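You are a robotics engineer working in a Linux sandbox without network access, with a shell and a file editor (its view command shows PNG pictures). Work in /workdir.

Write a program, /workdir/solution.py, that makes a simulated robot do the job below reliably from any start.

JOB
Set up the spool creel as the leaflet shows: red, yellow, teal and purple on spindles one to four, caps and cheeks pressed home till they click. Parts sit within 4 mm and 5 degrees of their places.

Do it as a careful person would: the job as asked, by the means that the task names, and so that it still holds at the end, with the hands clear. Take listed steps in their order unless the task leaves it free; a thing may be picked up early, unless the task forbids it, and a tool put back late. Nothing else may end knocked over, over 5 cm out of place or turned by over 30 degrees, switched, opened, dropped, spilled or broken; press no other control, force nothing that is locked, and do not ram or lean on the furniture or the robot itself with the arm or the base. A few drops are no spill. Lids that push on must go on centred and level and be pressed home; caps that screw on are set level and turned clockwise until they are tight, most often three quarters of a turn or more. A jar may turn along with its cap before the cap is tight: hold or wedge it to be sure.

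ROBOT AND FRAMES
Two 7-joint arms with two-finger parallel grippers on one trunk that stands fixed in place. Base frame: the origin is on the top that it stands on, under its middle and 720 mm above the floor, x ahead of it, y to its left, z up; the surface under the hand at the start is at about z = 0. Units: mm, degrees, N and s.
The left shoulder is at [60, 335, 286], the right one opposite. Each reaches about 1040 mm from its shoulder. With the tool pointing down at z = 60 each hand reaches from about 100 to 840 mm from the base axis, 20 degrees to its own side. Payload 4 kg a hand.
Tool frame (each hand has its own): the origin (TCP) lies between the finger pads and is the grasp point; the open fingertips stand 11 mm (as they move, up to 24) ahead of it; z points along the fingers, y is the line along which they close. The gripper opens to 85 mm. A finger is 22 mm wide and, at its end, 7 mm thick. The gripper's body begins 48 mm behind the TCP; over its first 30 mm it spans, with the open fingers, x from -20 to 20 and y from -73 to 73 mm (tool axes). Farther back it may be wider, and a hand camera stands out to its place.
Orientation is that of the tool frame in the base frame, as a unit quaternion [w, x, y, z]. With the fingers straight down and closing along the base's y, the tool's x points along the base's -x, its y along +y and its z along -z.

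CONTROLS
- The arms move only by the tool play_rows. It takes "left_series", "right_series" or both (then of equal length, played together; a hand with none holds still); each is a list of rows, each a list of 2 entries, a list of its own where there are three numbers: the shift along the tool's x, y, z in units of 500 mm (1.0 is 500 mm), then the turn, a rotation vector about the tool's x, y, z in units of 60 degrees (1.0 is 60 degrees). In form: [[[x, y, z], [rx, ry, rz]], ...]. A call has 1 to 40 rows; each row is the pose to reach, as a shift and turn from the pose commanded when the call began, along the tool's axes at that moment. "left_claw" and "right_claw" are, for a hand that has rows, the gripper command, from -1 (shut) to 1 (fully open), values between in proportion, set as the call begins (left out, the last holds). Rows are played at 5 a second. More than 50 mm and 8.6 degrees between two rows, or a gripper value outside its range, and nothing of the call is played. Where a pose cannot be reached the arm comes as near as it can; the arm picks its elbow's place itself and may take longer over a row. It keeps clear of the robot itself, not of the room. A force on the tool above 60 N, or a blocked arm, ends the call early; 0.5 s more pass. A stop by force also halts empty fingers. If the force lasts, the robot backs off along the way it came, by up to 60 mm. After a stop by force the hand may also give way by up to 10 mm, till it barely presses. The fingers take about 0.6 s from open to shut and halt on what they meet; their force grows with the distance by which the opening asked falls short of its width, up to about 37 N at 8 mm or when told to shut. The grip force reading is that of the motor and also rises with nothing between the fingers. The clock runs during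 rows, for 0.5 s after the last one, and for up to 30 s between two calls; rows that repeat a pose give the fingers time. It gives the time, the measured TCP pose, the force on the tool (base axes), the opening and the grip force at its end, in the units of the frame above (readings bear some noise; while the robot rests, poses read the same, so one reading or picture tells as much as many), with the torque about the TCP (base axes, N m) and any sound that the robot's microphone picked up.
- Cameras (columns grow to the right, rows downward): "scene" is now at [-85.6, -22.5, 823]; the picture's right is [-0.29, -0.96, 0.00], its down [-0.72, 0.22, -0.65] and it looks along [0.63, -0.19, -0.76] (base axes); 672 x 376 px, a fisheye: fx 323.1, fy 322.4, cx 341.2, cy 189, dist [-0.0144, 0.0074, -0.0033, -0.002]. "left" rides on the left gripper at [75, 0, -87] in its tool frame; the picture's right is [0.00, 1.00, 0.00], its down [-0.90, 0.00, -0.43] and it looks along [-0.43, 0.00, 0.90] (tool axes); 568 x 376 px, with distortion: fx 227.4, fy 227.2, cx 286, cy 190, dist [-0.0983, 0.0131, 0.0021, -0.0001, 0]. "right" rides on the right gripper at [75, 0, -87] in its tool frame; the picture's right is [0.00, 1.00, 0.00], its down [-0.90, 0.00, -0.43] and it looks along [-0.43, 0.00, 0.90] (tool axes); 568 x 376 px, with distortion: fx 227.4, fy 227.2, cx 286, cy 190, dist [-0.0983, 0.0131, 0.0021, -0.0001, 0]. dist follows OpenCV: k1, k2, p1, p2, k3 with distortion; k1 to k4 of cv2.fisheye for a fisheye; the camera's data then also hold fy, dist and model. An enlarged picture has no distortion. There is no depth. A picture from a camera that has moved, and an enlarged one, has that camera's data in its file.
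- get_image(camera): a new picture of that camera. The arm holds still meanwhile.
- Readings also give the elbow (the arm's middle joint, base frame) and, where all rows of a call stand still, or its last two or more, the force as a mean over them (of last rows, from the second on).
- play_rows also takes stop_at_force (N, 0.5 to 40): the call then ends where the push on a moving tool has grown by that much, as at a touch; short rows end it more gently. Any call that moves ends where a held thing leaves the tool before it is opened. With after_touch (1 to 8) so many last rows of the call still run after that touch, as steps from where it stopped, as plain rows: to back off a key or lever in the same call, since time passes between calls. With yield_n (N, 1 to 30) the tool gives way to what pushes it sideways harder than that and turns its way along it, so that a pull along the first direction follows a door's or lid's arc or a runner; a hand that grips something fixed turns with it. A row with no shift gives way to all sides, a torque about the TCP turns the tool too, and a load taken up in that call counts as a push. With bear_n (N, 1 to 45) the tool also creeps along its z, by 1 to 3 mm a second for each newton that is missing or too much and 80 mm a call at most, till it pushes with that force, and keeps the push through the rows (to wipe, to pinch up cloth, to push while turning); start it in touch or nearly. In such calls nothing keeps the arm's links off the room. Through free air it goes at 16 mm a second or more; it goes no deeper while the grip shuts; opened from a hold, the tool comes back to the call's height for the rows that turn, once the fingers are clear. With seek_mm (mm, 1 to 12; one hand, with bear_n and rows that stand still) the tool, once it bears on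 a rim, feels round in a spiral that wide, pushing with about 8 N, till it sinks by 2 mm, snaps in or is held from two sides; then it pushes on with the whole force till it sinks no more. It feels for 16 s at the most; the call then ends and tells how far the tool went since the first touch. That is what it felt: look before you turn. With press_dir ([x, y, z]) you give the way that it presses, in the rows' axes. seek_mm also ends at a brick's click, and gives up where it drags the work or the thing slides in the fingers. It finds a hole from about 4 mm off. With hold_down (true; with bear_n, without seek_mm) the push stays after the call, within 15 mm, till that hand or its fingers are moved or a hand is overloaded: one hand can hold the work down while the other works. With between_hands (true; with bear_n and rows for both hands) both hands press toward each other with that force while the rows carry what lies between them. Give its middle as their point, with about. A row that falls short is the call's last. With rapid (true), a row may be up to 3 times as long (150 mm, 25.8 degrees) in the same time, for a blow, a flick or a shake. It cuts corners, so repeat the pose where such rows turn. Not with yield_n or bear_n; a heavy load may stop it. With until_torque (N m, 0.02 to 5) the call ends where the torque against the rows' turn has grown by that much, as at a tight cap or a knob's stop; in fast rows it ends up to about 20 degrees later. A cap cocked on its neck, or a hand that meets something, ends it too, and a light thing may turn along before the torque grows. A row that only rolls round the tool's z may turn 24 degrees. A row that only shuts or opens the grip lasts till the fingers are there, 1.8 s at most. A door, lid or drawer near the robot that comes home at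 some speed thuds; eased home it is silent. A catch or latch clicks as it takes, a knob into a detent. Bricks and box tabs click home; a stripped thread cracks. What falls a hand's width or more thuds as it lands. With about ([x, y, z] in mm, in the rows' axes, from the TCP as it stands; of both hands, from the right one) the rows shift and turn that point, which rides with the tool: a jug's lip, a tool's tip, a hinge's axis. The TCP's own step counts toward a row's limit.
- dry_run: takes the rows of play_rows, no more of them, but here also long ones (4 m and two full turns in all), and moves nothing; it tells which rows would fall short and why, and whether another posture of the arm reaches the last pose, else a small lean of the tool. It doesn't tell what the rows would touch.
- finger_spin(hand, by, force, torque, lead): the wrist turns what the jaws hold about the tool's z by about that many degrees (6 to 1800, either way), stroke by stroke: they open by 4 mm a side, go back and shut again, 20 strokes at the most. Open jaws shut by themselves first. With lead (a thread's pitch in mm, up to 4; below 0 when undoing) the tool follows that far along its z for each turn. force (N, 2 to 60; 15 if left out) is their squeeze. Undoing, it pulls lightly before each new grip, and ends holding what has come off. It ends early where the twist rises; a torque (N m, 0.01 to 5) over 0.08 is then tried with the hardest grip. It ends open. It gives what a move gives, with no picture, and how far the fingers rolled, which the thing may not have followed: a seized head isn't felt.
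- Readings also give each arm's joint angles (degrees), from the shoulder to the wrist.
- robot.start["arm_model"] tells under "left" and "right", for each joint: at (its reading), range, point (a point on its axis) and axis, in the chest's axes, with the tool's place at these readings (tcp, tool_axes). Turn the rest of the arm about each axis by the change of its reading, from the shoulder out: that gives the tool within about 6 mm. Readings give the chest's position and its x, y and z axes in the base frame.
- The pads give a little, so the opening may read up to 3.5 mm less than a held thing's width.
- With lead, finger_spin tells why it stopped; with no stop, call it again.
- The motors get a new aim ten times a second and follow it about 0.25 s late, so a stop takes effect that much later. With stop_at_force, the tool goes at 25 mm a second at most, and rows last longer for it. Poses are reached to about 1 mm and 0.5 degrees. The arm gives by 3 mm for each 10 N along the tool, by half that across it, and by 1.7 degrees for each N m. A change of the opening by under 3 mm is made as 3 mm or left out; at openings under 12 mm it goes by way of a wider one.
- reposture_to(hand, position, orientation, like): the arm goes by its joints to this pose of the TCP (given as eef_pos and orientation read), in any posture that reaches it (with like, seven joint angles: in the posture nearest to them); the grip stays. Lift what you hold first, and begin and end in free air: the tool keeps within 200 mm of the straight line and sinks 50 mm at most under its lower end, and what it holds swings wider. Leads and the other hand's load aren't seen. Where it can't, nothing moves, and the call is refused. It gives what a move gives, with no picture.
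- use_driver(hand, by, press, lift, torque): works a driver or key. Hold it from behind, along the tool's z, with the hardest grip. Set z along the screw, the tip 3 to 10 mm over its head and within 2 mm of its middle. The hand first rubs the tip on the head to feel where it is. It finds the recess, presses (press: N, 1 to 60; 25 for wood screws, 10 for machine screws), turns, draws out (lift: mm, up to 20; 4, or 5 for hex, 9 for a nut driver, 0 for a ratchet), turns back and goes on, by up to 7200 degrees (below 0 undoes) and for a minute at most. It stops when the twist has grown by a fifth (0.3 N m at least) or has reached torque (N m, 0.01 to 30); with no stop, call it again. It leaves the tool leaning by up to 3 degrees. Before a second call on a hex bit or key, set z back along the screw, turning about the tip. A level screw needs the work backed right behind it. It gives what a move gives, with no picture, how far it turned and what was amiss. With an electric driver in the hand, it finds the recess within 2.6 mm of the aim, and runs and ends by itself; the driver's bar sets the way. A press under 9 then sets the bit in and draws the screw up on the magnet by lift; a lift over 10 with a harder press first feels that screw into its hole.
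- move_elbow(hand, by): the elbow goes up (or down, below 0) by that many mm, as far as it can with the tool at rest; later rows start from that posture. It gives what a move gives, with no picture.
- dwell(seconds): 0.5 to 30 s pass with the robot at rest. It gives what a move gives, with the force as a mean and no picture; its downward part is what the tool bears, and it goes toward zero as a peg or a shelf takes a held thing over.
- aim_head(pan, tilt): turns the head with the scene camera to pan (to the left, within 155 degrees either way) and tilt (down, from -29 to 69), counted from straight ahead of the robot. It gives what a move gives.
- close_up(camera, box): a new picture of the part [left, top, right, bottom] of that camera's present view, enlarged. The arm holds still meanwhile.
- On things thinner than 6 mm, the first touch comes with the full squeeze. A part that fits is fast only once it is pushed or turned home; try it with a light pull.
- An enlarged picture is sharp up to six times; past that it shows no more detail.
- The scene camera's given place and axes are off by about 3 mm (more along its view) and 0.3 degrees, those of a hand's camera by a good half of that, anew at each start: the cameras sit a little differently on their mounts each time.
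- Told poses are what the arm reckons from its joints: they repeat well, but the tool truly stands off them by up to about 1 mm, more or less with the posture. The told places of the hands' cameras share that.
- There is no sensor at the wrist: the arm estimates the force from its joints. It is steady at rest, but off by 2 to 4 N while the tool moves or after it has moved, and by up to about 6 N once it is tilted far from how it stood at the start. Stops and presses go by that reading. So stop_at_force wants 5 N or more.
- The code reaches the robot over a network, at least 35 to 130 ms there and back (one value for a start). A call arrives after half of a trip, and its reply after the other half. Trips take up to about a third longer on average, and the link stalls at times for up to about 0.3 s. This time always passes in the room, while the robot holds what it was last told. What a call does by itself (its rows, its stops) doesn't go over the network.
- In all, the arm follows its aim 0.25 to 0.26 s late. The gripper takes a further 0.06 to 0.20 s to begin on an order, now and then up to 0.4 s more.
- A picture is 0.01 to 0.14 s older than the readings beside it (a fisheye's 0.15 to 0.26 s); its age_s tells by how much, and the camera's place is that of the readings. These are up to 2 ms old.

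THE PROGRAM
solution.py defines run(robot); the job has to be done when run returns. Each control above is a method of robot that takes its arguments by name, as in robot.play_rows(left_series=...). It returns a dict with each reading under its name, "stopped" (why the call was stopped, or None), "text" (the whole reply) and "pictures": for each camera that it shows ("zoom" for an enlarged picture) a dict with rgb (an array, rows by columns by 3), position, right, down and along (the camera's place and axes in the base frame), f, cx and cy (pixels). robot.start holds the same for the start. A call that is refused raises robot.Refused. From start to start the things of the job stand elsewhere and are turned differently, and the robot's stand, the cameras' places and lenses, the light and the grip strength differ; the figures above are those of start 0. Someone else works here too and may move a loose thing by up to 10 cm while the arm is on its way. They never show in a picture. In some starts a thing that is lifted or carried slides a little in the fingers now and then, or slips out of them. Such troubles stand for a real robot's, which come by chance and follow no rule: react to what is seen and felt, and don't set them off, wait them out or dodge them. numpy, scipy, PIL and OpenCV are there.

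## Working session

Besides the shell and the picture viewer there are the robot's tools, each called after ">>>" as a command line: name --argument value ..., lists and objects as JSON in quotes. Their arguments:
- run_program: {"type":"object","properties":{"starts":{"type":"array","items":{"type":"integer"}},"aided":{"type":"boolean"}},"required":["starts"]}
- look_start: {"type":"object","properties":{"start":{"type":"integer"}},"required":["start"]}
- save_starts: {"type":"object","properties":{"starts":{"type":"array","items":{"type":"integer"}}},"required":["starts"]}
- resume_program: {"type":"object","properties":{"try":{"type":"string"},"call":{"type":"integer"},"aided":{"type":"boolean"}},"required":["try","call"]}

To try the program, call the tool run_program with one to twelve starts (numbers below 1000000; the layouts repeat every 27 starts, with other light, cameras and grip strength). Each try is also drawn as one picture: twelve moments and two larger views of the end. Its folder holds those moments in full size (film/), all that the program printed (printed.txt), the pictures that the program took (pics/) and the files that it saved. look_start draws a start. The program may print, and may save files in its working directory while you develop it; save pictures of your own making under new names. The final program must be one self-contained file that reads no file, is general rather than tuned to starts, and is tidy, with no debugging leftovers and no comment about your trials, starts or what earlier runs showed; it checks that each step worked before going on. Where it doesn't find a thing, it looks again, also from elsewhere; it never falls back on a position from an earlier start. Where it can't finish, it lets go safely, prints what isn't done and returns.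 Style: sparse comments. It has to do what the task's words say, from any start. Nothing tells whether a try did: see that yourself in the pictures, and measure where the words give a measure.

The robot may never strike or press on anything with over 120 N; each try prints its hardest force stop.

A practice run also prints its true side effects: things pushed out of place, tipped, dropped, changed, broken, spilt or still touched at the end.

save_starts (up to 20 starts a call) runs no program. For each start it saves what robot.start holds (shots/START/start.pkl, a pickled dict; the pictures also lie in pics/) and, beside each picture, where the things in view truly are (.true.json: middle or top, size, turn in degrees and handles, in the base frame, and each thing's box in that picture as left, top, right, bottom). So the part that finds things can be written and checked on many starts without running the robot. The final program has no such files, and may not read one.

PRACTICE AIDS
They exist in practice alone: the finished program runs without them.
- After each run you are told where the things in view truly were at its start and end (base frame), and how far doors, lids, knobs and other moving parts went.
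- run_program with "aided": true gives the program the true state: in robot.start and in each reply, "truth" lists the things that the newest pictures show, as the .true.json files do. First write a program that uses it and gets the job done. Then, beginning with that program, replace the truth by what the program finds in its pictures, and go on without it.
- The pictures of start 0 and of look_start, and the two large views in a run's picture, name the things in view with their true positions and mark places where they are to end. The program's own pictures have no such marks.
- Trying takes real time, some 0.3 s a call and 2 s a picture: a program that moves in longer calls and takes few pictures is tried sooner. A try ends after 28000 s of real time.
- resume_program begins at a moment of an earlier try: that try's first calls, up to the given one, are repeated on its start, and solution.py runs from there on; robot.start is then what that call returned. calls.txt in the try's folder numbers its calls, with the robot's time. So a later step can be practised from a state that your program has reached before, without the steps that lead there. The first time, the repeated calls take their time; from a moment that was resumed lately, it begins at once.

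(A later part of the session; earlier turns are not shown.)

```bash
cd /workdir; grep "HELD\|insert\|!!\|STEP\|examine [0-9]\|SET_ASIDE" runs/044_start24/log.txt | sed "s/'name': 'tension bar', //; s/'size.*'yaw'/yaw/" | cut -c1-190 | head -70
```

```text
   0.0 #480 STEP bar 
1066.8 #482 HELD [ 2.94  0.36  0.15  0.   -2.95 -0.47] [{'centre': [179.0, 160.0, 147.0], yaw: -81.0, 'tilt': 90, 'foot_top_z': [136.0, 157.0]}]
1075.4 #486    play l insert 12 {'stop_at_force': 8} [203.8 142.3  92.9] q [ 35  22  -3 134 -17  36 147] F [-1.1  0.1  1.6] gap 9.6 32.9  STOP
1076.7 #487    play l insert 4 {'stop_at_force': 15, 'yield_n': 3} [204.  142.3  92.8] q [ 35  22  -3 134 -17  36 147] F [-0.3  0.8  3.1] gap 9.6 33.5  STOP
1077.8 #488    play l insert 3 {} [203.8 142.6 118.8] q [ 35  17  -3 132 -15  42 145] F [ 0.4  1.5 -2. ] gap 9.6 32.7  
1077.8 #489 HELD [ 2.79  0.35  0.17 -0.01 -5.76 -0.4 ] [{'centre': [199.0, 142.0, 103.0], yaw: -82.0, 'tilt': 96, 'foot_top_z': [82.0, 124.0]}]
1077.8 #489 insert 0.3s !! MISS 35.8
1082.4 #492 HELD [ 2.3   0.58  0.61 -0.02 -6.57 -0.3 ] [{'centre': [172.0, 163.0, 150.0], yaw: -82.0, 'tilt': 93, 'foot_top_z': [133.0, 166.0]}]
1091.5 #496    play l insert 12 {'stop_at_force': 8} [204.5 142.2  91.7] q [  6  29 -38 131   5  37 125] F [0.4 1.  2.9] gap 9.6 33.0  STOP
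1092.7 #497    play l insert 4 {'stop_at_force': 15, 'yield_n': 3} [204.4 142.3  91.7] q [  6  29 -38 131   5  37 125] F [0.2 1.2 3.8] gap 9.6 33.1  STOP
1093.9 #498    play l insert 3 {} [204.3 142.7 118.5] q [  3  25 -41 130   2  43 126] F [-0.6 -1.  -1.4] gap 9.6 32.5  
1093.9 #499 HELD [ 2.43  0.62  0.33 -0.03 -9.21 -0.24] [{'centre': [199.0, 142.0, 104.0], yaw: -82.0, 'tilt': 96, 'foot_top_z': [82.0, 125.0]}]
1095.5 #500 !! insert Bump the hand met something
1099.0 #503 HELD [ 2.08  0.74  0.68 -0.03 -9.83 -0.29] [{'centre': [167.0, 164.0, 154.0], yaw: -82.0, 'tilt': 93, 'foot_top_z': [139.0, 170.0]}]
1107.9 #507    play l insert 12 {'stop_at_force': 8} [205.1 142.2  94.9] q [ -7  40 -59 129  23  44 104] F [1.  3.9 1.5] gap 9.6 33.3  STOP
1109.1 #508    play l insert 3 {} [205.5 140.9 118.4] q [-11  38 -63 127  20  48 106] F [ 0.6 -0.1 -1.1] gap 9.6 32.9  
1109.1 #509 HELD [  1.96   0.67   0.78  -0.02 -11.05  -0.49] [{'centre': [199.0, 140.0, 104.0], yaw: -82.0, 'tilt': 94, 'foot_top_z': [86.0, 122.0]}]
1109.1 #509 insert 0.3s !! MISS 36.6
1114.3 #512 HELD [  1.58   0.55   1.18  -0.04 -11.39  -0.25] [{'centre': [178.0, 160.0, 149.0], yaw: -82.0, 'tilt': 93, 'foot_top_z': [134.0, 164.0]}]
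1124.1 #517    play l insert 12 {'stop_at_force': 8} [206.2 142.6  91.3] q [ 20  28 -15 129 -13  42 148] F [0.5 2.1 0.6] gap 9.9 33.4  STOP
1125.4 #518    play l insert 4 {'stop_at_force': 15, 'yield_n': 3} [206.4 142.9  90.3] q [ 20  28 -16 129 -13  42 148] F [0.2 0.  2.5] gap 9.9 32.9  STOP
1126.6 #519    play l insert 3 {} [206.2 142.6 117.7] q [ 20  24 -16 128 -13  48 147] F [ 0.7 -1.2 -0.7] gap 9.9 32.4  
1126.6 #520 HELD [  1.64   0.42   1.03  -0.04 -14.72  -0.31] [{'centre': [199.0, 142.0, 104.0], yaw: -82.0, 'tilt': 96, 'foot_top_z': [82.0, 126.0]}]
1133.3 #524    play l insert 12 {'stop_at_force': 8} [210.2 143.4  90.1] q [ 17  30 -16 126 -13  45 150] F [-0.2  3.3  2.2] gap 9.9 32.9  STOP
1134.5 #525    play l insert 3 {'stop_at_force': 15, 'yield_n': 3} [210.3 143.5  89.7] q [ 17  30 -17 127 -13  45 150] F [-0.9  0.5  1.4] gap 9.9 33.2  STOP
1135.7 #526    play l insert 3 {} [210.1 143.3 116.5] q [ 16  26 -18 126 -13  50 149] F [ 0.4  0.7 -1.5] gap 9.9 33.1  
1135.7 #527 HELD [  1.78   0.48   0.79  -0.06 -14.47  -0.18] [{'centre': [203.0, 142.0, 104.0], yaw: -82.0, 'tilt': 93, 'foot_top_z': [88.0, 119.0]}]
1141.0 #530    play l insert 12 {'stop_at_force': 8} [204.4 142.6  91.3] q [ 17  30 -18 128 -13  44 148] F [ 0.8 -0.4  1.4] gap 9.9 33.2  STOP
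1142.3 #531    play l insert 4 {'stop_at_force': 15, 'yield_n': 3} [204.1 142.6  89.3] q [ 17  30 -18 128 -13  43 148] F [0.6 0.4 3.5] gap 9.9 32.5  STOP
1143.5 #532    play l insert 3 {} [204.8 142.5 117.8] q [ 16  26 -19 126 -13  49 147] F [-1.1 -1.2 -0.4] gap 9.9 33.5  
1143.5 #533 HELD [  1.97   0.58   0.43  -0.07 -16.66  -0.15] [{'centre': [197.0, 141.0, 105.0], yaw: -82.0, 'tilt': 96, 'foot_top_z': [83.0, 127.0]}]
1149.0 #536    play l insert 12 {'stop_at_force': 8} [209.  143.9  90.1] q [ 15  32 -19 126 -12  46 149] F [0.  0.  2.7] gap 9.9 32.9  STOP
1150.2 #537    play l insert 3 {'stop_at_force': 15, 'yield_n': 3} [209.  143.6  90.1] q [ 15  32 -19 126 -12  46 149] F [-0.1 -0.1  1.6] gap 9.9 32.9  STOP
1151.3 #538    play l insert 3 {} [209.5 144.  117.1] q [ 14  28 -20 124 -12  52 148] F [-0.5 -0.7 -0.1] gap 9.9 32.8  
1151.3 #539 HELD [  1.96   0.66   0.32  -0.08 -17.39  -0.05] [{'centre': [201.0, 143.0, 105.0], yaw: -82.0, 'tilt': 94, 'foot_top_z': [88.0, 122.0]}]
1152.9 #540 !! insert Bump the hand met something
1154.3 #541 !! aim Awkward the bar can't be set down as it is held
1154.3 #541 SET_ASIDE left 
1216.0 #566 HELD [-2.23 -1.06 -3.66  0.   -2.56  0.18] [{'centre': [215.0, 122.0, 146.0], yaw: -82.0, 'tilt': 90, 'foot_top_z': [136.0, 157.0]}]
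1227.0 #572    play r insert 12 {'stop_at_force': 8} [198.8 141.7  94.7] q [ 76  38   1  96   3  46 -69] F [-1.   0.6  1.8] gap 9.9 32.9  STOP
1228.2 #573    play r insert 3 {'stop_at_force': 15, 'yield_n': 3} [198.8 141.7  94.7] q [ 75  38   1  96   3  46 -69] F [-1.3 -1.   6.2] gap 9.6 33.3  
1229.4 #574    play r insert 3 {} [199.1 140.9 120.3] q [ 75  35   0  94   3  50 -68] F [ 0.9 -0.4 -3.1] gap 9.6 32.8  
1229.4 #575 HELD [-1.96 -1.66 -3.87  0.   -0.04 -0.05] [{'centre': [200.0, 141.0, 102.0], yaw: -83.0, 'tilt': 96, 'foot_top_z': [81.0, 123.0]}]
1229.4 #575 insert 0.2s !! MISS 32.7
1241.6 #579 HELD [-2.21  0.11 -3.55  0.01  1.34 -0.23] [{'centre': [184.0, 165.0, 151.0], yaw: 98.0, 'tilt': 93, 'foot_top_z': [135.0, 166.0]}]
1250.7 #583    play r insert 12 {'stop_at_force': 8} [203.7 142.2  94.4] q [ 73  38  -1  95   2  47 114] F [-0.8  0.4  2.7] gap 9.6 32.9  STOP
1251.8 #584    play r insert 3 {'stop_at_force': 15, 'yield_n': 3} [203.8 142.2  94.4] q [ 73  38  -1  95   2  47 114] F [-1.6 -1.3  6.4] gap 9.6 32.2  
1253.0 #585    play r insert 3 {} [203.3 142.1 119.8] q [ 73  36  -1  93   2  50 114] F [-0.1  0.3 -2.1] gap 9.6 32.5  
1253.0 #586 HELD [-2.56  0.8  -3.35  0.03  4.41  0.68] [{'centre': [204.0, 142.0, 102.0], yaw: 98.0, 'tilt': 96, 'foot_top_z': [80.0, 124.0]}]
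1258.6 #589    play r insert 12 {'stop_at_force': 8} [205.3 141.8  94.1] q [ 75  38   0  96   5  45 110] F [ 1.1  0.6 -2.2] gap 9.6 32.6  STOP
1259.8 #590    play r insert 3 {'stop_at_force': 15, 'yield_n': 3} [205.5 142.   94. ] q [ 75  38   0  96   5  45 110] F [ 0.3 -1.5  4.1] gap 9.6 32.7  
1261.0 #591    play r insert 3 {} [205.3 141.9 120.1] q [ 75  35   0  94   5  49 110] F [ 0.   0.4 -3.2] gap 9.6 32.9  
1261.0 #592 HELD [-2.55  0.79 -3.26  0.03  7.89  1.09] [{'centre': [207.0, 142.0, 103.0], yaw: 97.0, 'tilt': 96, 'foot_top_z': [81.0, 125.0]}]
1266.7 #595    play r insert 12 {'stop_at_force': 8} [198.3 141.1  90.6] q [ 80  37   2  98  10  42 103] F [ 0.5  1.7 -0.2] gap 9.9 32.5  
1266.7 #595 insert 0.5s height 3.8
1274.6 #600 examine 0.5s off 1.3 bar
1274.6 #600 STEP bar 
1303.6 #614 HELD [-2.74  0.83 -2.61  0.46 -3.61 -0.42] [{'centre': [192.0, 121.0, 146.0], yaw: -81.0, 'tilt': 90, 'foot_top_z': [135.0, 158.0]}]
1313.4 #619    play l insert 12 {'stop_at_force': 8} [212.5  91.8  93.6] q [ 63  36   0 110   6  62 105] F [1.3 0.2 3. ] gap 9.9 32.8  STOP
1314.7 #620    play l insert 4 {'stop_at_force': 15, 'yield_n': 3} [212.6  91.8  93.6] q [ 63  36   0 110   6  62 105] F [1.  0.1 2.7] gap 9.9 33.2  STOP
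1316.1 #621    play l insert 3 {} [212.4  92.  119.6] q [ 62  33   0 109   6  66 105] F [ 0.2 -0.3 -0.8] gap 9.9 32.5  
1316.1 #622 HELD [-2.37 -1.03 -5.63  0.46 -4.66 -0.46] [{'centre': [211.0, 100.0, 104.0], yaw: -81.0, 'tilt': 84, 'foot_top_z': [82.0, 127.0]}]
1316.1 #622 insert 0.5s !! MISS 32.5
1329.0 #626 HELD [-2.33 -2.48 -5.67  0.48 -1.22 -0.68] [{'centre': [221.0, 77.0, 151.0], yaw: 101.0, 'tilt': 83, 'foot_top_z': [125.0, 176.0]}]
1340.9 #633    play l insert 12 {'stop_at_force': 8} [206.7  90.1  93.5] q [ 68  36   0 111   9  61 -83] F [0.7 2.  2.7] gap 9.9 32.6  STOP
1342.1 #634    play l insert 3 {'stop_at_force': 15, 'yield_n': 3} [206.8  89.9  93.7] q [ 68  36   0 111   9  61 -83] F [1.8 2.7 8. ] gap 9.9 32.4  
1343.3 #635    play l insert 3 {} [206.   89.8 117.9] q [ 67  33   0 110   9  65 -82] F [ 1.2  0.4 -0.3] gap 9.6 32.7  
1343.3 #636 HELD [-2.09 -2.42 -5.98  0.49  1.9  -0.41] [{'centre': [205.0, 98.0, 102.0], yaw: 101.0, 'tilt': 84, 'foot_top_z': [78.0, 126.0]}]
1348.6 #639    play l insert 12 {'stop_at_force': 8} [205.2  89.4  93.6] q [ 65  36   0 110   7  62 -80] F [-0.5  0.   3.5] gap 9.9 32.8  STOP
1349.8 #640    play l insert 3 {'stop_at_force': 15, 'yield_n': 3} [205.3  89.3  93.5] q [ 65  36   0 110   7  62 -80] F [-1.   0.7 11.2] gap 9.9 32.6  
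```

```bash
cd /workdir; awk '$1>=1290 && $1<=1331' runs/044_start24/log.txt | grep -v "repo\|settle" | sed "s/'name': 'tension bar', //; s/'size.*'yaw'/yaw/" | cut -c1-175; awk '$1>=1349' runs/044_start24/log.txt | grep "HELD\|insert [0-9.]*s\|!!" | sed "s/'name': 'tension bar', //; s/'size.*'yaw'/yaw/" | cut -c1-175
```

```text
1292.6 #607    play l approach 8 {'stop_at_force': 10} [ 260.4 -291.4   64.5] q [72 60  0 53  0 67 99] F [-0.5 -0.2  0.8] gap 22.1 0.1  
1292.6 #608   fit 78 fetch* bar share 0.87 moved [ 0.04 -0.05 -0.24 -0.   -0.04 -0.01] at [ 260.01 -291.39   20.19] 8.3 err [-0.99  0.61 -0.81]
1295.1 #609    play l approach 5 {'stop_at_force': 10} [ 259.7 -291.7   38. ] q [72 61 -1 55  1 63 99] F [0.4 0.  1.3] gap 22.1 0.1  
1296.5 #610    play l fetch 2 {'left_claw': -1.0} [ 259.7 -291.8   38.2] q [72 61 -1 55  1 63 99] F [0.3 0.  1.4] gap 9.6 32.7  
1297.9 #611    play l fetch 2 {'stop_at_force': 20} [ 259.4 -291.8   53.3] q [72 61 -1 53  1 66 99] F [ 0.2  0.  -0.9] gap 9.6 33.2  
1299.9 #612    play l fetch 7 {} [ 260.7 -291.   163.9] q [72 55  0 45  0 80 99] F [-0.3 -0.6 -1.2] gap 9.6 32.9  
1299.9 #612 AIM left 
1303.6 #614   fit 79 check_load bar share 0.69 moved [-0.38  0.95  0.55 -0.   -1.63 -0.4 ] at [188.27 121.03 146.63] 7.3 err [-3.73  0.03  0.63]
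1303.6 #614   fit 80 check_load bar share 0.75 moved [-0.11  2.22  0.06  0.   -3.57 -0.48] at [188.35 122.41 143.78] 6.3 err [-3.65  1.41 -2.22]
1303.6 #614   fit 81 check_load bar share 0.59 moved [-0.07  0.42  0.3   0.01  1.94 -0.51] at [188.64 120.73 140.16] 8.8 err [-3.36 -0.27 -5.84]
1303.6 #614   fit 82 check_load bar share 0.44 moved [-0.03  1.62  0.01 -0.    1.3  -0.31] at [188.5  121.92 137.46] 8.7 err [-3.5   0.92 -8.54]
1303.6 #614 HELD [-2.74  0.83 -2.61  0.46 -3.61 -0.42] [{'centre': [192.0, 121.0, 146.0], yaw: -81.0, 'tilt': 90, 'foot_top_z': [135.0, 158.0]}]
1303.6 #615   fit 83 fitted base share 0.84 moved [-0.61  0.5   0.38  0.03  0.02 -0.48] at [198.37 161.51   0.38] 8.1 err [-0.61  0.48  0.18]
1303.6 #615 INSERT left  
1308.6 #616    play l approach 6 {'stop_at_force': 10} [212.4  91.7 111.4] q [ 63  34   0 109   6  65 104] F [-0.5 -0.6  1.3] gap 9.6 32.8  
1313.4 #619    play l insert 12 {'stop_at_force': 8} [212.5  91.8  93.6] q [ 63  36   0 110   6  62 105] F [1.3 0.2 3. ] gap 9.9 32.8  STOP
1314.7 #620    play l insert 4 {'stop_at_force': 15, 'yield_n': 3} [212.6  91.8  93.6] q [ 63  36   0 110   6  62 105] F [1.  0.1 2.7] gap 9.9 33.2  STOP
1316.1 #621    play l insert 3 {} [212.4  92.  119.6] q [ 62  33   0 109   6  66 105] F [ 0.2 -0.3 -0.8] gap 9.9 32.5  
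1316.1 #622   fit 84 check_load bar share 0.53 moved [-0.3   0.48  0.4   0.01  2.43 -0.06] at [206.55 101.7  102.53] 8.5 err [-4.45  1.7  -1.47]
1316.1 #622   fit 85 check_load bar share 0.71 moved [ 0.16 -0.48 -0.36  0.   -1.05 -0.03] at [207.05 101.27  98.4 ] 6.8 err [-3.95  1.27 -5.6 ]
1316.1 #622   fit 86 check_load bar share 0.69 moved [ 0.06  0.86 -0.26  0.    0.22 -0.07] at [206.82 102.39  96.12] 7.4 err [-4.18  2.39 -7.88]
1316.1 #622   fit 87 check_load bar share 0.72 moved [ 0.25  2.08 -0.47 -0.   -0.32 -0.15] at [206.86 103.58  93.51] 7.1 err [ -4.14   3.58 -10.49]
1316.1 #622 HELD [-2.37 -1.03 -5.63  0.46 -4.66 -0.46] [{'centre': [211.0, 100.0, 104.0], yaw: -81.0, 'tilt': 84, 'foot_top_z': [82.0, 127.0]}]
1316.1 #622 insert 0.5s !! MISS 32.5
1318.0 #623    play l rise 4 {} [212.6  91.2 167.9] q [ 62  28  -1 106   6  74 106] F [ 1.2 -0.5 -0.3] gap 9.9 33.0  
1318.0 #623 AIM left 
1329.0 #626   fit 88 check_load bar share 0.63 moved [ 0.05 -1.45 -0.04 -0.    3.44 -0.24] at [223.76  82.78 146.81] -173.8 err [ 2.76  5.78 -4.19]
1329.0 #626   fit 89 check_load bar share 0.58 moved [ 0.04  0.38 -0.06 -0.   -0.47  0.63] at [223.99  81.18 142.94] -171.2 err [ 2.99  4.18 -8.06]
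1329.0 #626   fit 90 check_load bar share 0.62 moved [ 0.15 -0.46 -0.33 -0.    2.26  1.03] at [223.76  82.03 140.09] -172.1 err [  2.76   5.03 -10.91]
1329.0 #626 HELD [-2.33 -2.48 -5.67  0.48 -1.22 -0.68] [{'centre': [221.0, 77.0, 151.0], yaw: 101.0, 'tilt': 83, 'foot_top_z': [125.0, 176.0]}]
1329.0 #627   fit 91 fitted base share 0.75 moved [ 0.35  1.95 -0.52  0.05  0.03  0.17] at [198.44 163.48  -0.52] 8.3 err [-0.52  2.44 -0.72]
1329.0 #628 INSERT left  
1351.0 #642 HELD [-1.98 -1.92 -6.02  0.51  5.45 -0.14] [{'centre': [203.0, 98.0, 103.0], yaw: 99.0, 'tilt': 84, 'foot_top_z': [79.0, 126.0]}]
1359.1 #648 HELD [ -2.49   1.4  -11.38   0.55  10.35   0.69] [{'centre': [208.0, 99.0, 104.0], yaw: 99.0, 'tilt': 85, 'foot_top_z': [83.0, 125.0]}]
1364.8 #651 insert 1.0s height 4.6
```

```bash
cd /workdir; ls; ls src dev; cat dev/build.sh; wc -l src/*; diff -r /tmp/src_040 src
```

```text
__pycache__
dev
fits
pics
runs
shots
solution.py
src
start0
dev:
b1.py
base.py
build.sh
c1.py
c2.py
crop.py
drop.py
e1.py
e2.py
e3.py
err.py
ev.sh
f1.py
f2.py
f3.py
f4.py
f5.py
heights.py
hem.py
k1.py
kin0.py
lg.sh
lib.py
loads.py
log.py
mc.py
meas.py
mg.py
mont.py
p1.py
p2.py
p3.py
py
resume.sh
s1.py
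s2.py
s3.py
s4.py
s5.py
sub.py
t1.py
t2.py
t3.py
t4.py
t5.py
t6.py
t7.py
x1.py
x2.py

src:
a_geom.py
b_parts.py
c_view.py
c_xfind.py
d_arm.py
e_hand.py
f_bench.py
g_plan.py
h_job.py
#!/bin/bash
# build.sh [extra files]: library plus a development script
cd /workdir; cat src/?_*.py "$@" > solution.py
  206 src/a_geom.py
   38 src/b_parts.py
  194 src/c_view.py
   84 src/c_xfind.py
  126 src/d_arm.py
  163 src/e_hand.py
  294 src/f_bench.py
  260 src/g_plan.py
  517 src/h_job.py
 1882 total
diff -r /tmp/src_040/f_bench.py src/f_bench.py
29a30
>     deep: float = 0.4       # the share of that height under which it counts as in
31a33
>     swivel: float = 1.2     # and how it may turn between the pads
76c78
<                 least=0.72, clicks=True),
---
>                 deep=0.65, least=0.72, clicks=True),
78c80
<                   hop=1.4, slide=(1.2, 0.4, 1.5), clicks=True, askew=tipped(0, 10, 19)),
---
>                   deep=0.65, hop=1.4, slide=(1.2, 0.4, 1.5), swivel=0.5, clicks=True, askew=tipped(0, 10, 19)),
80c82
<                  hop=2, slide=(1, 0.4, 5), askew=tipped(0, 10, 6) + tipped(20, -6, -3.5)),
---
>                  slide=(1, 0.4, 5), swivel=0.5, askew=tipped(0, 10, 6) + tipped(20, -6, -3.5)),
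82c84,85
<                 hop=2, slide=(2.5, 0.4, 1), slack=3, askew=tipped(0, 10, 6) + tipped(23, -13, -10)),
---
>                 deep=0.27, hop=2.8, slide=(0.5, 0.4, 1), swivel=2.5, slack=3,
>                 askew=tipped(0, 10, 6) + tipped(23, -13, -10)),
diff -r /tmp/src_040/h_job.py src/h_job.py
209,210c209,210
<         across, swivel = hand.pose[:3, 1], (0.4, 1.2 if kind.free is ROUND else 0.5, 0.4)
<         spread = leeway(load, kind.slide, swivel, np.array([np.cross(across, UP), across, UP]))
---
>         across = hand.pose[:3, 1]
>         spread = leeway(load, kind.slide, (0.4, kind.swivel, 0.4), np.array([np.cross(across, UP), across, UP]))
316,317c316
<         seated = goal @ inv(hand.held.pose)
<         deep = max(let_go + 4, (0.65 if kind.clicks else 0.4) * kind.entry)
---
>         deep = max(let_go + 3, kind.deep * kind.entry)
320c319
<             return hand.pose[2, 3] - seated[2, 3]
---
>             return hand.pose[2, 3] - tool[2, 3]
323c322
<             tool = shift(*goal[:2, :2] @ hop * kind.hop) @ seated
---
>             tool = shift(*goal[:2, :2] @ hop * kind.hop) @ goal @ inv(hand.held.pose)
331a331,332
>             if kind.solid.long:     # landing on one end swivels it in the fingers
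>                 self.lookout.check_load(hand)
```

```bash
cd /workdir; cat src/h_job.py
```

```text
# ---------------------------------------------------------------- looking for things

class Lookout:
    def __init__(self, robot, bench, planner):
        self.robot, self.bench, self.planner, self.hands = robot, bench, planner, bench.hands
        self.vantages = []

    def overview(self):
        """Three enlarged pictures of the head's camera that cover the table."""
        eye = self.robot.get_image(camera="scene")["pictures"]["scene"]
        K = np.array([[eye["f"], 0, eye["cx"]], [0, eye["fy"], eye["cy"]], [0, 0, 1]])
        axes, views = np.array([eye[k] for k in ("right", "down", "along")]), []
        for y in (-480, 0, 480):
            points = (grid((-40, 720), (y - 380, y + 380), 380.0).reshape(1, -1, 3) - eye["position"]) @ axes.T
            pixels = cv2.fisheye.projectPoints(points, np.zeros(3), np.zeros(3), K, np.array(eye["dist"], float))[0][0]
            box = np.clip([pixels.min(0), pixels.max(0)], 0, eye["rgb"].shape[1::-1]).astype(int).ravel().tolist()
            views.append(View(self.robot.close_up(camera="scene", box=box)["pictures"]["zoom"]))
        return views

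    def survey(self):
        for hand in self.hands:
            hand.swing(hand.joints, PARKED)
        self.hands[0].call("aim_head", pan=0, tilt=69)
        views = self.overview()
        self.bench.find_fixtures(views)
        self.bench.find_walls(views)
        self.bench.take_stock(views)

    def prepare(self):
        """Whatever is still missing of the first survey and the cameras' calibration."""
        bench = self.bench
        if not bench.fixtures:
            self.survey()
        self.search(lambda: len(bench.fixtures) == len(FIXTURES), bench.spots.mean(0))
        if len(bench.fixtures) < len(FIXTURES):
            raise Hopeless("a part of the kit is not to be seen")
        for hand in self.hands:
            if not hand.calibrated:
                self.calibrate(hand)

    def look_at(self, point, distance, hands=None, seen_from=(), part=None):
        """Brings the camera of the better placed hand over the point."""
        options = [(*self.planner.vantage(hand, point, distance, seen_from, part), hand)
                   for hand in hands or self.hands]
        cost, posture, hand = min(options, key=lambda option: option[0])
        if not np.isfinite(cost):
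            raise Hiccup("no camera gets a view of that place")
        self.planner.go(hand, posture)
        return hand

    def search(self, found, near, name=None, reach=None):
        """Looks over the table until found() holds, also for a fallen part of that name: over all that is within
        reach of a place, or else over what hasn't been seen yet."""
        bench = self.bench
        left = np.linalg.norm(bench.spots - near * [1, 1, 0], axis=1) < reach if reach else bench.unseen
        while not found() and left.any():
            spots = bench.spots[left]
            crowd = np.linalg.norm(spots[:, None] - spots, axis=2) < 150
            chosen = crowd[(np.minimum(crowd.sum(1), 20) / (200 + np.linalg.norm(spots - near, axis=1))).argmax()]
            left[np.flatnonzero(left)[chosen]] = False
            point = spots[chosen].mean(0)
            try:
                hand = self.look_at(point, 400, None, [T for p, T in self.vantages if np.linalg.norm(p - point) < 120])
            except Hiccup:
                continue
            self.vantages.append((point, hand.pose))
            if len(bench.fixtures) < len(FIXTURES):
                bench.find_fixtures([hand.look()])
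            view, area = self.scan(hand, point, 200)
            if not reach:
                bench.take_stock([view], *area)
            if name and not found():
                self.find_fallen(hand, view, name, area)

    def scan(self, hand, point, reach):
        area = about(point[0], reach), about(point[1], reach)
        return hand.look(grid(*area, reach).reshape(-1, 3)), area

    def second_view(self, hand, part):
        self.look_at(part.middle, 200 + part.solid.radius / 2, [hand], [hand.pose], part)
        return hand.look(part.corners(), 30)

    def find_fallen(self, hand, view, name, area):
        """Tries each way that the part might lie, level or propped up, and confirms the best from another side."""
        bench, things = self.bench, self.bench.things()

        def ranked(views, trials, least, overlap):
            results = []
            for part, spread, bonus in trials:
                pose, share = fit(views, part, spread, things)
                part = part.at(pose)
                if share > least and bench.has_room_for(part, overlap) and bench.shows_colour_of(part, views):
                    results.append((share + bonus, (part, spread, bonus)))
            return [trial for _, trial in sorted(results, key=lambda result: -result[0])]

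        guesses = [new_part(name, guess) for guess in bench.guesses(view, name, *area)]
        trials = [(part, leeway(part, shifts, turns), bonus) for part in guesses if view.shows(part, things) > 0.3
                  for shifts, turns, bonus in (((4, 4, 0.7), (0, 0, 6), 0.08), ((5, 5, 4), (6, 6, 6), 0))]
        likely = ranked([view], trials, 0.6, 8)
        for _ in range(2):
            if likely:
                second = self.second_view(hand, likely[0][0])
                shown = [second.shows(trial[0], things) > 0.3 for trial in likely]
                closer = ranked([view, second], list(itertools.compress(likely, shown))[:8], 0.6, 8)
                for part, spread, _ in ranked([view, second], closer, 0.7, 3):
                    share = fit([second], part, spread / 10, things)[1]
                    if share > kind_of(name).least and second.shows(part, things) > 0.25:
                        return bench.fallen.append(part)
                likely = [trial for trial, done in zip(likely[1:], shown[1:]) if not done]

    def hunt(self, lost):
        """Looks for a part around the place where it was last known."""
        bench = self.bench
        bench.forget(lost)
        known = len(bench.named(lost.name))
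        for reach in (110, 260):
            self.search(lambda: len(bench.named(lost.name)) > known, lost.middle, lost.name, reach)

    def find_again(self, hand, name, spread, company=()):
        """Fits a fixture, with the parts in its company, to a picture: where it was, or else where its colours are."""
        thing = self.bench.fixtures[name]
        view = hand.look(thing.corners(), 40)

        def fitted(pose, spread):
            thing.pose = pose
            mounted = [part for part in self.bench.assembled() if part.name in company]
            others = [t for t in self.bench.things(thing) if t.name not in company]
            return fit([view], [thing, *mounted], spread, [*others, hand.load] if hand.held else others)

        before = on_table(thing.pose)
        pose, share = fitted(before, spread)
        if share < 0.8:
            view = hand.look()
            for _, guess in PATTERNS[name].search([view], about(before[0, 3], 130), about(before[1, 3], 130)):
                other = fitted(guess, (8, 8, 1, 0.1, 0.1, 3))
                if other[1] > share + 0.1:
                    pose, share = other
        thing.pose = on_table(pose) if share > 0.45 else before
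        if share <= 0.45:
            raise Hiccup(f"the {name} doesn't show clearly")
        return pose, view

    def calibrate(self, hand):
        """Finds how the camera sits on its mount, from views of the base from four sides."""
        base, tools, seen = self.bench.base, [], []
        for _ in range(4):
            self.look_at(base.middle, 290, [hand], tools)
            tools.append(hand.pose)
            pose, view = self.find_again(hand, "base", (6, 6, 2, 0.3, 0.3, 2))
            seen.append(fit([view], base.at(pose), (1, 1, 2, 0.4, 0.4, 0.4), self.bench.things(base))[0])

        def misfit(x):
            X, B = pose_of(x[:6]), shift(*x[6:9]) @ turn(z=x[9]) @ shift(z=50)
            errors = [numbers(inv(B) @ W @ X @ inv(W) @ S @ shift(z=50)) / np.repeat([0.5, 0.1], 3)
                      for W, S in zip(tools, seen)]
            return np.r_[np.ravel(errors), x[:6] / np.repeat([2, 0.25], 3), x[8] / 0.7]

        best = least_squares(misfit, np.r_[np.zeros(6), base.pose[:3, 3], yaw_of(base.pose)])
        if np.abs(best.fun).max() > 4:
            raise Hiccup("the views of the base disagree")
        hand.correction, hand.calibrated = pose_of(best.x[:6]), True
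        base.pose = shift(*best.x[6:8]) @ turn(z=best.x[9])

    def study(self, name):
        """Measures a fixture from near by, with what is on it."""
        bench, fixture = self.bench, self.bench.fixtures[name]
        hand, before = self.look_at(fixture.middle, 330), fixture.pose
        bench.studied.add(name)
        self.find_again(hand, name, (7, 7, 0.5, 0.1, 0.1, 3))
        if name == "board":
            view, area = self.scan(hand, fixture.middle, 130)
            bench.take_stock([view], *area)
        if name == "rack":
            for part in bench.racked:
                part.pose = fixture.pose @ inv(before) @ part.pose

    def next_part(self, name):
        """The part of that name to take next: one that has fallen, or else the one seen best."""
        bench = self.bench
        store = "rack" if any(part.name == name for part in bench.racked) else "board"
        if store not in bench.studied:
            self.study(store)
        for _ in range(3):
            self.search(lambda: bench.named(name), bench.base.middle, name)
            if bench.named(name):
                return max(bench.named(name), key=lambda part: round(bench.scores.get(part, 1), 1))
            bench.unseen[:] = True
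        raise Hopeless(f"no {name} is to be seen")

    def sight(self, hand, part):
        """Looks over the loose parts around the place of a part, and returns the part as it now stands."""
        if part in self.bench.racked:
            return part
        known = len(self.bench.named(part.name))
        view, area = self.scan(hand, part.middle, 130)
        self.bench.take_stock([view], *area)
        for there in [part] if part in self.bench.fallen else self.bench.named(part.name):
            if apart(there.pose, part.pose) < 22:
                return there
        if len(self.bench.named(part.name)) < known:
            raise Lost(part, "is gone")
        raise Hiccup(f"the {part.name} has been moved")

    def check_load(self, hand):
        """Measures how the part sits in the fingers."""
        load, kind = hand.load, kind_of(hand.held.name)
        across = hand.pose[:3, 1]
        spread = leeway(load, kind.slide, (0.4, kind.swivel, 0.4), np.array([np.cross(across, UP), across, UP]))
        view, tips = hand.look(load.corners(), 12), apply(hand.pose, fingertip(hand.gap) * UP)
        pose, share = (fit if load.solid.long else best_fit)([view], load, spread)
        for sag in np.arange(3, load.corners()[:, 2].max() - tips[2] - 6, 3):
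            slid = fit([view], load.at(shift(z=-sag) @ load.pose), spread)
            if slid[1] > share + 0.04:
                pose, share = slid
        if share < 0.5:
            raise Awkward(f"the {load.name} doesn't show in the fingers")
        hand.held = load.at(inv(hand.pose) @ pose)

    def examine(self, hand, part):
        """Measures a part that has been let go; a long or half hidden one from two sides."""
        kind, things = kind_of(part.name), self.bench.things(part)
        views = [hand.look(part.corners(), 15)]
        spread = np.multiply((0.8, 0.8, 1.2, 0.8, 0.8, 0.5), kind.free)
        pose, share = best_fit(views, part, spread, things)
        if part.solid.long or share < 0.8 or misplacement(part, pose) > SEATED or views[0].shows(part, things) < 0.3:
            views.append(self.second_view(hand, part))
            pose, share = best_fit(views, part, spread, things)
            for T in kind.askew if share < 0.85 else ():
                other = fit(views, part.at(part.pose @ T), 4 * spread, things)
                if other[1] > share + 0.1:
                    pose, share = other
        if share < 0.55:
            raise Lost(part, "is not where it was let go")
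        part.pose = pose


# ---------------------------------------------------------------- the job

SEATED = 3.0
TRIES = 20
HOPS = [(0, 0), (1, 0), (-1, 0), (0, 1), (0, -1), (1, 1), (-1, -1), (1, -1), (-1, 1)]


class Job:
    def __init__(self, robot):
        reading, self.sounds = dict(robot.start), []
        self.hands = [Hand(robot, side, reading, self.sounds) for side in ("left", "right")]
        self.bench = Bench(self.hands)
        self.planner = Planner(self.bench)
        self.lookout = Lookout(robot, self.bench, self.planner)

    @property
    def holder(self):
        return next((hand for hand in self.hands if hand.held), None)

    @property
    def clicked(self):
        return self.sounds[-1:] == ["snap"]

    def fetch(self, part, hand, posture, spin, grasp):
        """Takes up a part, as planned."""
        bench, kind = self.bench, kind_of(part.name)
        self.planner.go(hand, posture)
        hand.open(grasp.opening, rest=1)
        part, views = self.lookout.sight(hand, part), []
        level = np.abs(part.pose[2, :3]).max() > 0.9999
        spread = leeway(part, (3, 3, 0.8), (0, 0, 2)) if level else leeway(part, (2, 2, 2), (2, 2, 2))
        if part in bench.racked:
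            spread = np.multiply((3, 1.5, 0.7, 1.5, 0.2, 1), kind.free)
        for near in (False, True):
            views.append(hand.look(part.corners(), 15))
            pose, share = best_fit(views, part, spread, bench.things(part))
            if share < 0.65 and (near or views[0].shows(part, bench.things(part)) > 0.3):
                raise Lost(part, "doesn't show clearly")
            part.pose = pose
            tool = part.pose @ spin @ grasp.pose
            track = upward(tool[None], lift_of(part))
            if not np.isfinite(self.planner.room_for(track, grasp.opening, part, least=-0.7)[0]):
                raise Hiccup(f"there is no room for the fingers at the {part.name}")
            height = 0 if near else part.corners()[:, 2].max() + 12 - hand.lowest(tool)
            hand.approach(shift(z=hand.pose[2, 3] - tool[2, 3]) @ tool, shift(z=height) @ tool, rest=2)
        hand.open(0, rest=2)
        held = inv(hand.pose) @ part.pose @ spin
        held[1, 3] = inv(grasp.pose)[1, 3]
        if abs(hand.gap - grasp.width + 1) > 4 or hand.move(shift(z=15) @ tool, stop_at_force=20)["stopped"]:
            hand.open(grasp.opening)
            raise Lost(part, "doesn't come with the fingers")
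        bench.forget(part)
        hand.held, hand.grasp = part.at(held), grasp
        hand.move(shift(z=max(lift_of(part), 15)) @ tool)

    def aim(self, hand, seat):
        """Brings the load beside its seat and measures both. Returns the pose that the load has to reach."""
        base, kind = self.bench.base, kind_of(hand.held.name)
        for _ in range(4):
            posture, goal = self.planner.place(hand, base.pose @ seat)
            planned, goal = goal @ inv(hand.held.pose), inv(base.pose) @ goal
            self.planner.go(hand, posture)
            self.lookout.check_load(hand)
            pose, _ = self.lookout.find_again(hand, "base", (4, 4, 0.7, 0.1, 0.1, 1), ["cheek"] * kind.solid.long)
            if np.all(np.abs(numbers(inv(planned) @ pose @ goal @ inv(hand.held.pose))) < 8):
                break
        pose = shift(z=pose[2, 3]) @ on_table(pose)
        if not kind.solid.long:
            mouth = apply(pose @ seat, [(x, y, kind.entry - d) for x in (-22, 22) for y in (-22, 22) for d in (0, 20)])
            others = [*self.bench.things(base), hand.load]
            pose = fit([hand.look(mouth)], base.at(pose), (0.5, 0.5, 0.2, 0, 0, 0), others)[0]
        return pose @ goal

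    def insert(self, hand, goal, hops):
        """Lowers the load gently into its seat, with these hops to the side as long as it lands on the rim.
        Returns whether it went in."""
        kind, let_go = kind_of(hand.held.name), hand.grasp.let_go
        deep = max(let_go + 3, kind.deep * kind.entry)

        def height():
            return hand.pose[2, 3] - tool[2, 3]

        for hop in hops:
            tool = shift(*goal[:2, :2] @ hop * kind.hop) @ goal @ inv(hand.held.pose)
            hand.approach(shift(z=height()) @ tool, shift(z=kind.entry + 6) @ tool)
            hand.settle(shift(z=kind.entry + 4) @ tool)
            hand.move(*[shift(z=(let_go or -3) + z) @ tool for z in np.linspace(7, 0, 6)], step=3.0, stop_at_force=8)
            if deep < height() < kind.entry - 10:
                hand.move(shift(z=let_go - height()) @ hand.pose, step=3.0, stop_at_force=15, yield_n=3)
            if height() < deep or self.clicked:
                return True
            hand.move(shift(z=kind.entry + 14 - height()) @ hand.pose)
            if kind.solid.long:     # landing on one end swivels it in the fingers
                self.lookout.check_load(hand)
        return False

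    def mount(self, hand, seat):
        """Brings the load into its seat. After a miss it measures anew, if it can from another posture."""
        for hops in (HOPS[:1], HOPS[:5], HOPS):
            if self.insert(hand, self.aim(hand, seat), hops):
                return self.let_go(hand, self.bench.base.pose @ seat)
            self.planner.shunned += self.planner.tried
            self.rise(hand)
        raise Awkward(f"the {hand.held.name} doesn't find its way in")

    def let_go(self, hand, pose):
        """Leaves the load at that pose, and returns it."""
        part, hand.held = hand.held.at(pose), None
        self.bench.fallen.append(part)
        hand.open(hand.grasp.width + kind_of(part.name).slack, rest=3)
        self.rise(hand)
        return part

    def rise(self, hand):
        by = CARRY - hand.lowest(hand.pose)
        if by > 2:
            hand.move(shift(z=by) @ hand.pose)

    def touch(self, hand, posture, tool):
        """Sets the shut fingertips on a part."""
        hand.open(0, rest=1)
        self.planner.go(hand, posture)
        hand.approach(shift(z=10) @ tool)
        hand.move(shift(z=-8) @ tool, step=4.0, stop_at_force=8)

    def bear(self, hand, force, way=np.eye(4), rest=1):
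        hand.move(way @ hand.pose, step=4.0, rest=rest, bear_n=force, press_dir=(-UP @ hand.pose[:3, :3]).tolist())

    def leave(self, hand):
        hand.move(shift(z=15) @ hand.pose)
        self.rise(hand)
        hand.open(50, rest=1)

    def press(self, part):
        """Presses a part from above until it clicks. Returns the hand."""
        hand, posture, tool = self.planner.pressing(part)
        self.touch(hand, posture, tool)
        for force in (30, 45):
            if not self.clicked:
                self.bear(hand, force, rest=7)
        self.leave(hand)
        return hand

    def drag(self, part):
        """Draws a part that is hemmed in toward the clear, as far as it comes easily."""
        hand, posture, tool, way = self.planner.dragging(part)
        self.touch(hand, posture, tool)
        for _ in range(4):
            self.bear(hand, 6, shift(*10 * way))
            if np.hypot(*hand.force[:2]) > 13:
                break
            part.pose = shift(*10 * way) @ part.pose
        self.leave(hand)
        self.lookout.study("base")

    def hand_over(self, giver):
        """The other hand takes the load in mid-air, in the grasp that suits its seat."""
        taker, grasp = next(hand for hand in self.hands if hand is not giver), kind_of(giver.held.name).grasps[0]
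        held, ready, spin = self.planner.meeting(giver, taker, grasp)
        self.planner.go(giver, held)
        taker.open(grasp.opening, rest=1)
        self.planner.travel(taker, ready)
        load, screens = giver.load, [Thing(fingers(round(giver.gap)), giver.pose), *giver.links()[:3]]
        pose, share = best_fit([taker.look(load.corners(), 15)], load, (2, 2, 2, 2, 2, 2), screens)
        if share < 0.6:
            raise Awkward(f"the {load.name} doesn't show in the fingers")
        taker.approach(pose @ spin @ grasp.pose @ shift(z=-45), pose @ spin @ grasp.pose)
        taker.open(0, rest=2)
        if abs(taker.gap - grasp.width + 1) > 4:
            taker.open(grasp.opening)
            taker.move(taker.pose @ shift(z=-100))
            raise Awkward(f"the {load.name} doesn't pass to the other hand")
        giver.held, taker.held, taker.grasp = None, load.at(inv(grasp.pose)), grasp
        giver.open(giver.grasp.opening, rest=3)
        giver.move(giver.pose @ shift(z=-100))

    def set_aside(self, hand, rests):
        """Sets the load down on the first of these resting places that the arm can reach."""
        for rest in rests:
            with contextlib.suppress(Awkward):
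                posture, goal = self.planner.place(hand, rest)
                self.planner.go(hand, posture)
                tool = goal @ inv(hand.held.pose)
                hand.approach(shift(z=hand.pose[2, 3] - tool[2, 3]) @ tool, shift(z=30) @ tool)
                hand.move(shift(z=-5) @ tool, step=4.0, stop_at_force=7)
                return self.let_go(hand, goal)
        raise Hiccup(f"there is no place to set the {hand.held.name} down")

    def take(self, part, seat):
        """Fetches a part in a grasp that suits its seat, if need be by way of the other hand or a better place."""
        cost, *plan = self.planner.pick(part, seat)
        if np.isfinite(cost):
            return self.fetch(part, *plan)
        cost, *plan = self.planner.pick(part, part.pose)
        if np.isfinite(cost) and part.name == "reed" and lean_of(part.pose) > 45:
            self.fetch(part, *plan)
            self.lookout.check_load(self.holder)
            return self.hand_over(self.holder)
        relay = self.planner.relay(part, seat) if np.isfinite(cost) else None
        if relay:
            self.fetch(part, *relay[1])
            self.lookout.check_load(self.holder)
            self.set_aside(self.holder, relay[:1])
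            raise Hiccup(f"the {part.name} had to be laid another way")
        if part in self.bench.fallen:
            self.drag(part)
        raise Lost(part, "lies where the fingers can't take it")

    def attempt(self, name, seat):
        bench, kind = self.bench, kind_of(name)

        def sits(part, pressed):
            return misplacement(part, bench.base.pose @ seat) < SEATED + 2 * (kind.clicks and not pressed)

        self.lookout.prepare()
        if not self.holder:
            part = self.lookout.next_part(name)
            if not sits(part, pressed=False):
                self.take(part, bench.base.pose @ seat)
        hand = self.holder
        if hand:
            part = self.mount(hand, seat)
        self.lookout.examine(hand or self.lookout.look_at(part.middle, 250, part=part), part)
        if kind.clicks and not self.clicked and sits(part, pressed=False):
            self.lookout.examine(self.press(part.at(bench.base.pose @ seat)), part)
        if not sits(part, pressed=True):
            raise Hiccup(f"the {name} doesn't sit in its place")
        if kind.clicks and not self.clicked:
            raise Hiccup(f"the {name} doesn't click")
        bench.forget(part)
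        bench.placed.append(part.at(seat))

    def recover(self, trouble):
        self.planner.shunned += self.planner.tried
        for hand in self.hands:
            self.rise(hand)
        if isinstance(trouble, Awkward) and self.holder:
            self.lookout.hunt(self.set_aside(self.holder, self.planner.resting_places(self.holder.load)))
        if isinstance(trouble, Bump) and not self.holder:
            self.planner.snags += list(trouble.tips)
            self.lookout.study("base")
        if isinstance(trouble, Lost):
            self.lookout.hunt(trouble.part)

    def step(self, name, seat):
        for notes in (self.sounds, self.planner.shunned, self.planner.snags):
            notes.clear()
        trouble = None
        for _ in range(TRIES):
            try:
                if trouble:
                    self.recover(trouble)
                return self.attempt(name, seat)
            except Hiccup as hiccup:
                trouble = hiccup
        raise Hopeless(str(trouble))

    def withdraw(self):
        """Sets down whatever is still held, and takes both hands clear."""
        for hand in self.hands:
            try:
                self.rise(hand)
                if hand.held:
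                    self.set_aside(hand, self.planner.resting_places(hand.load))
                self.planner.travel(hand, PARKED)
            except Hiccup as hiccup:
                print(f"The {hand.side} hand stays where it is: {hiccup}.")


def run(robot):
    job = Job(robot)
    try:
        while job.bench.remaining():
            job.step(*job.bench.remaining()[0])
    except Exception as reason:     # whatever stops the job, the hands still have to let go and draw back
        print(f"Stopped: {reason}.")
    job.withdraw()
    missing = [name for name, _ in job.bench.remaining()]
    print("Not done: " + ", ".join(missing) + "." if missing else "The creel is set up.")
```

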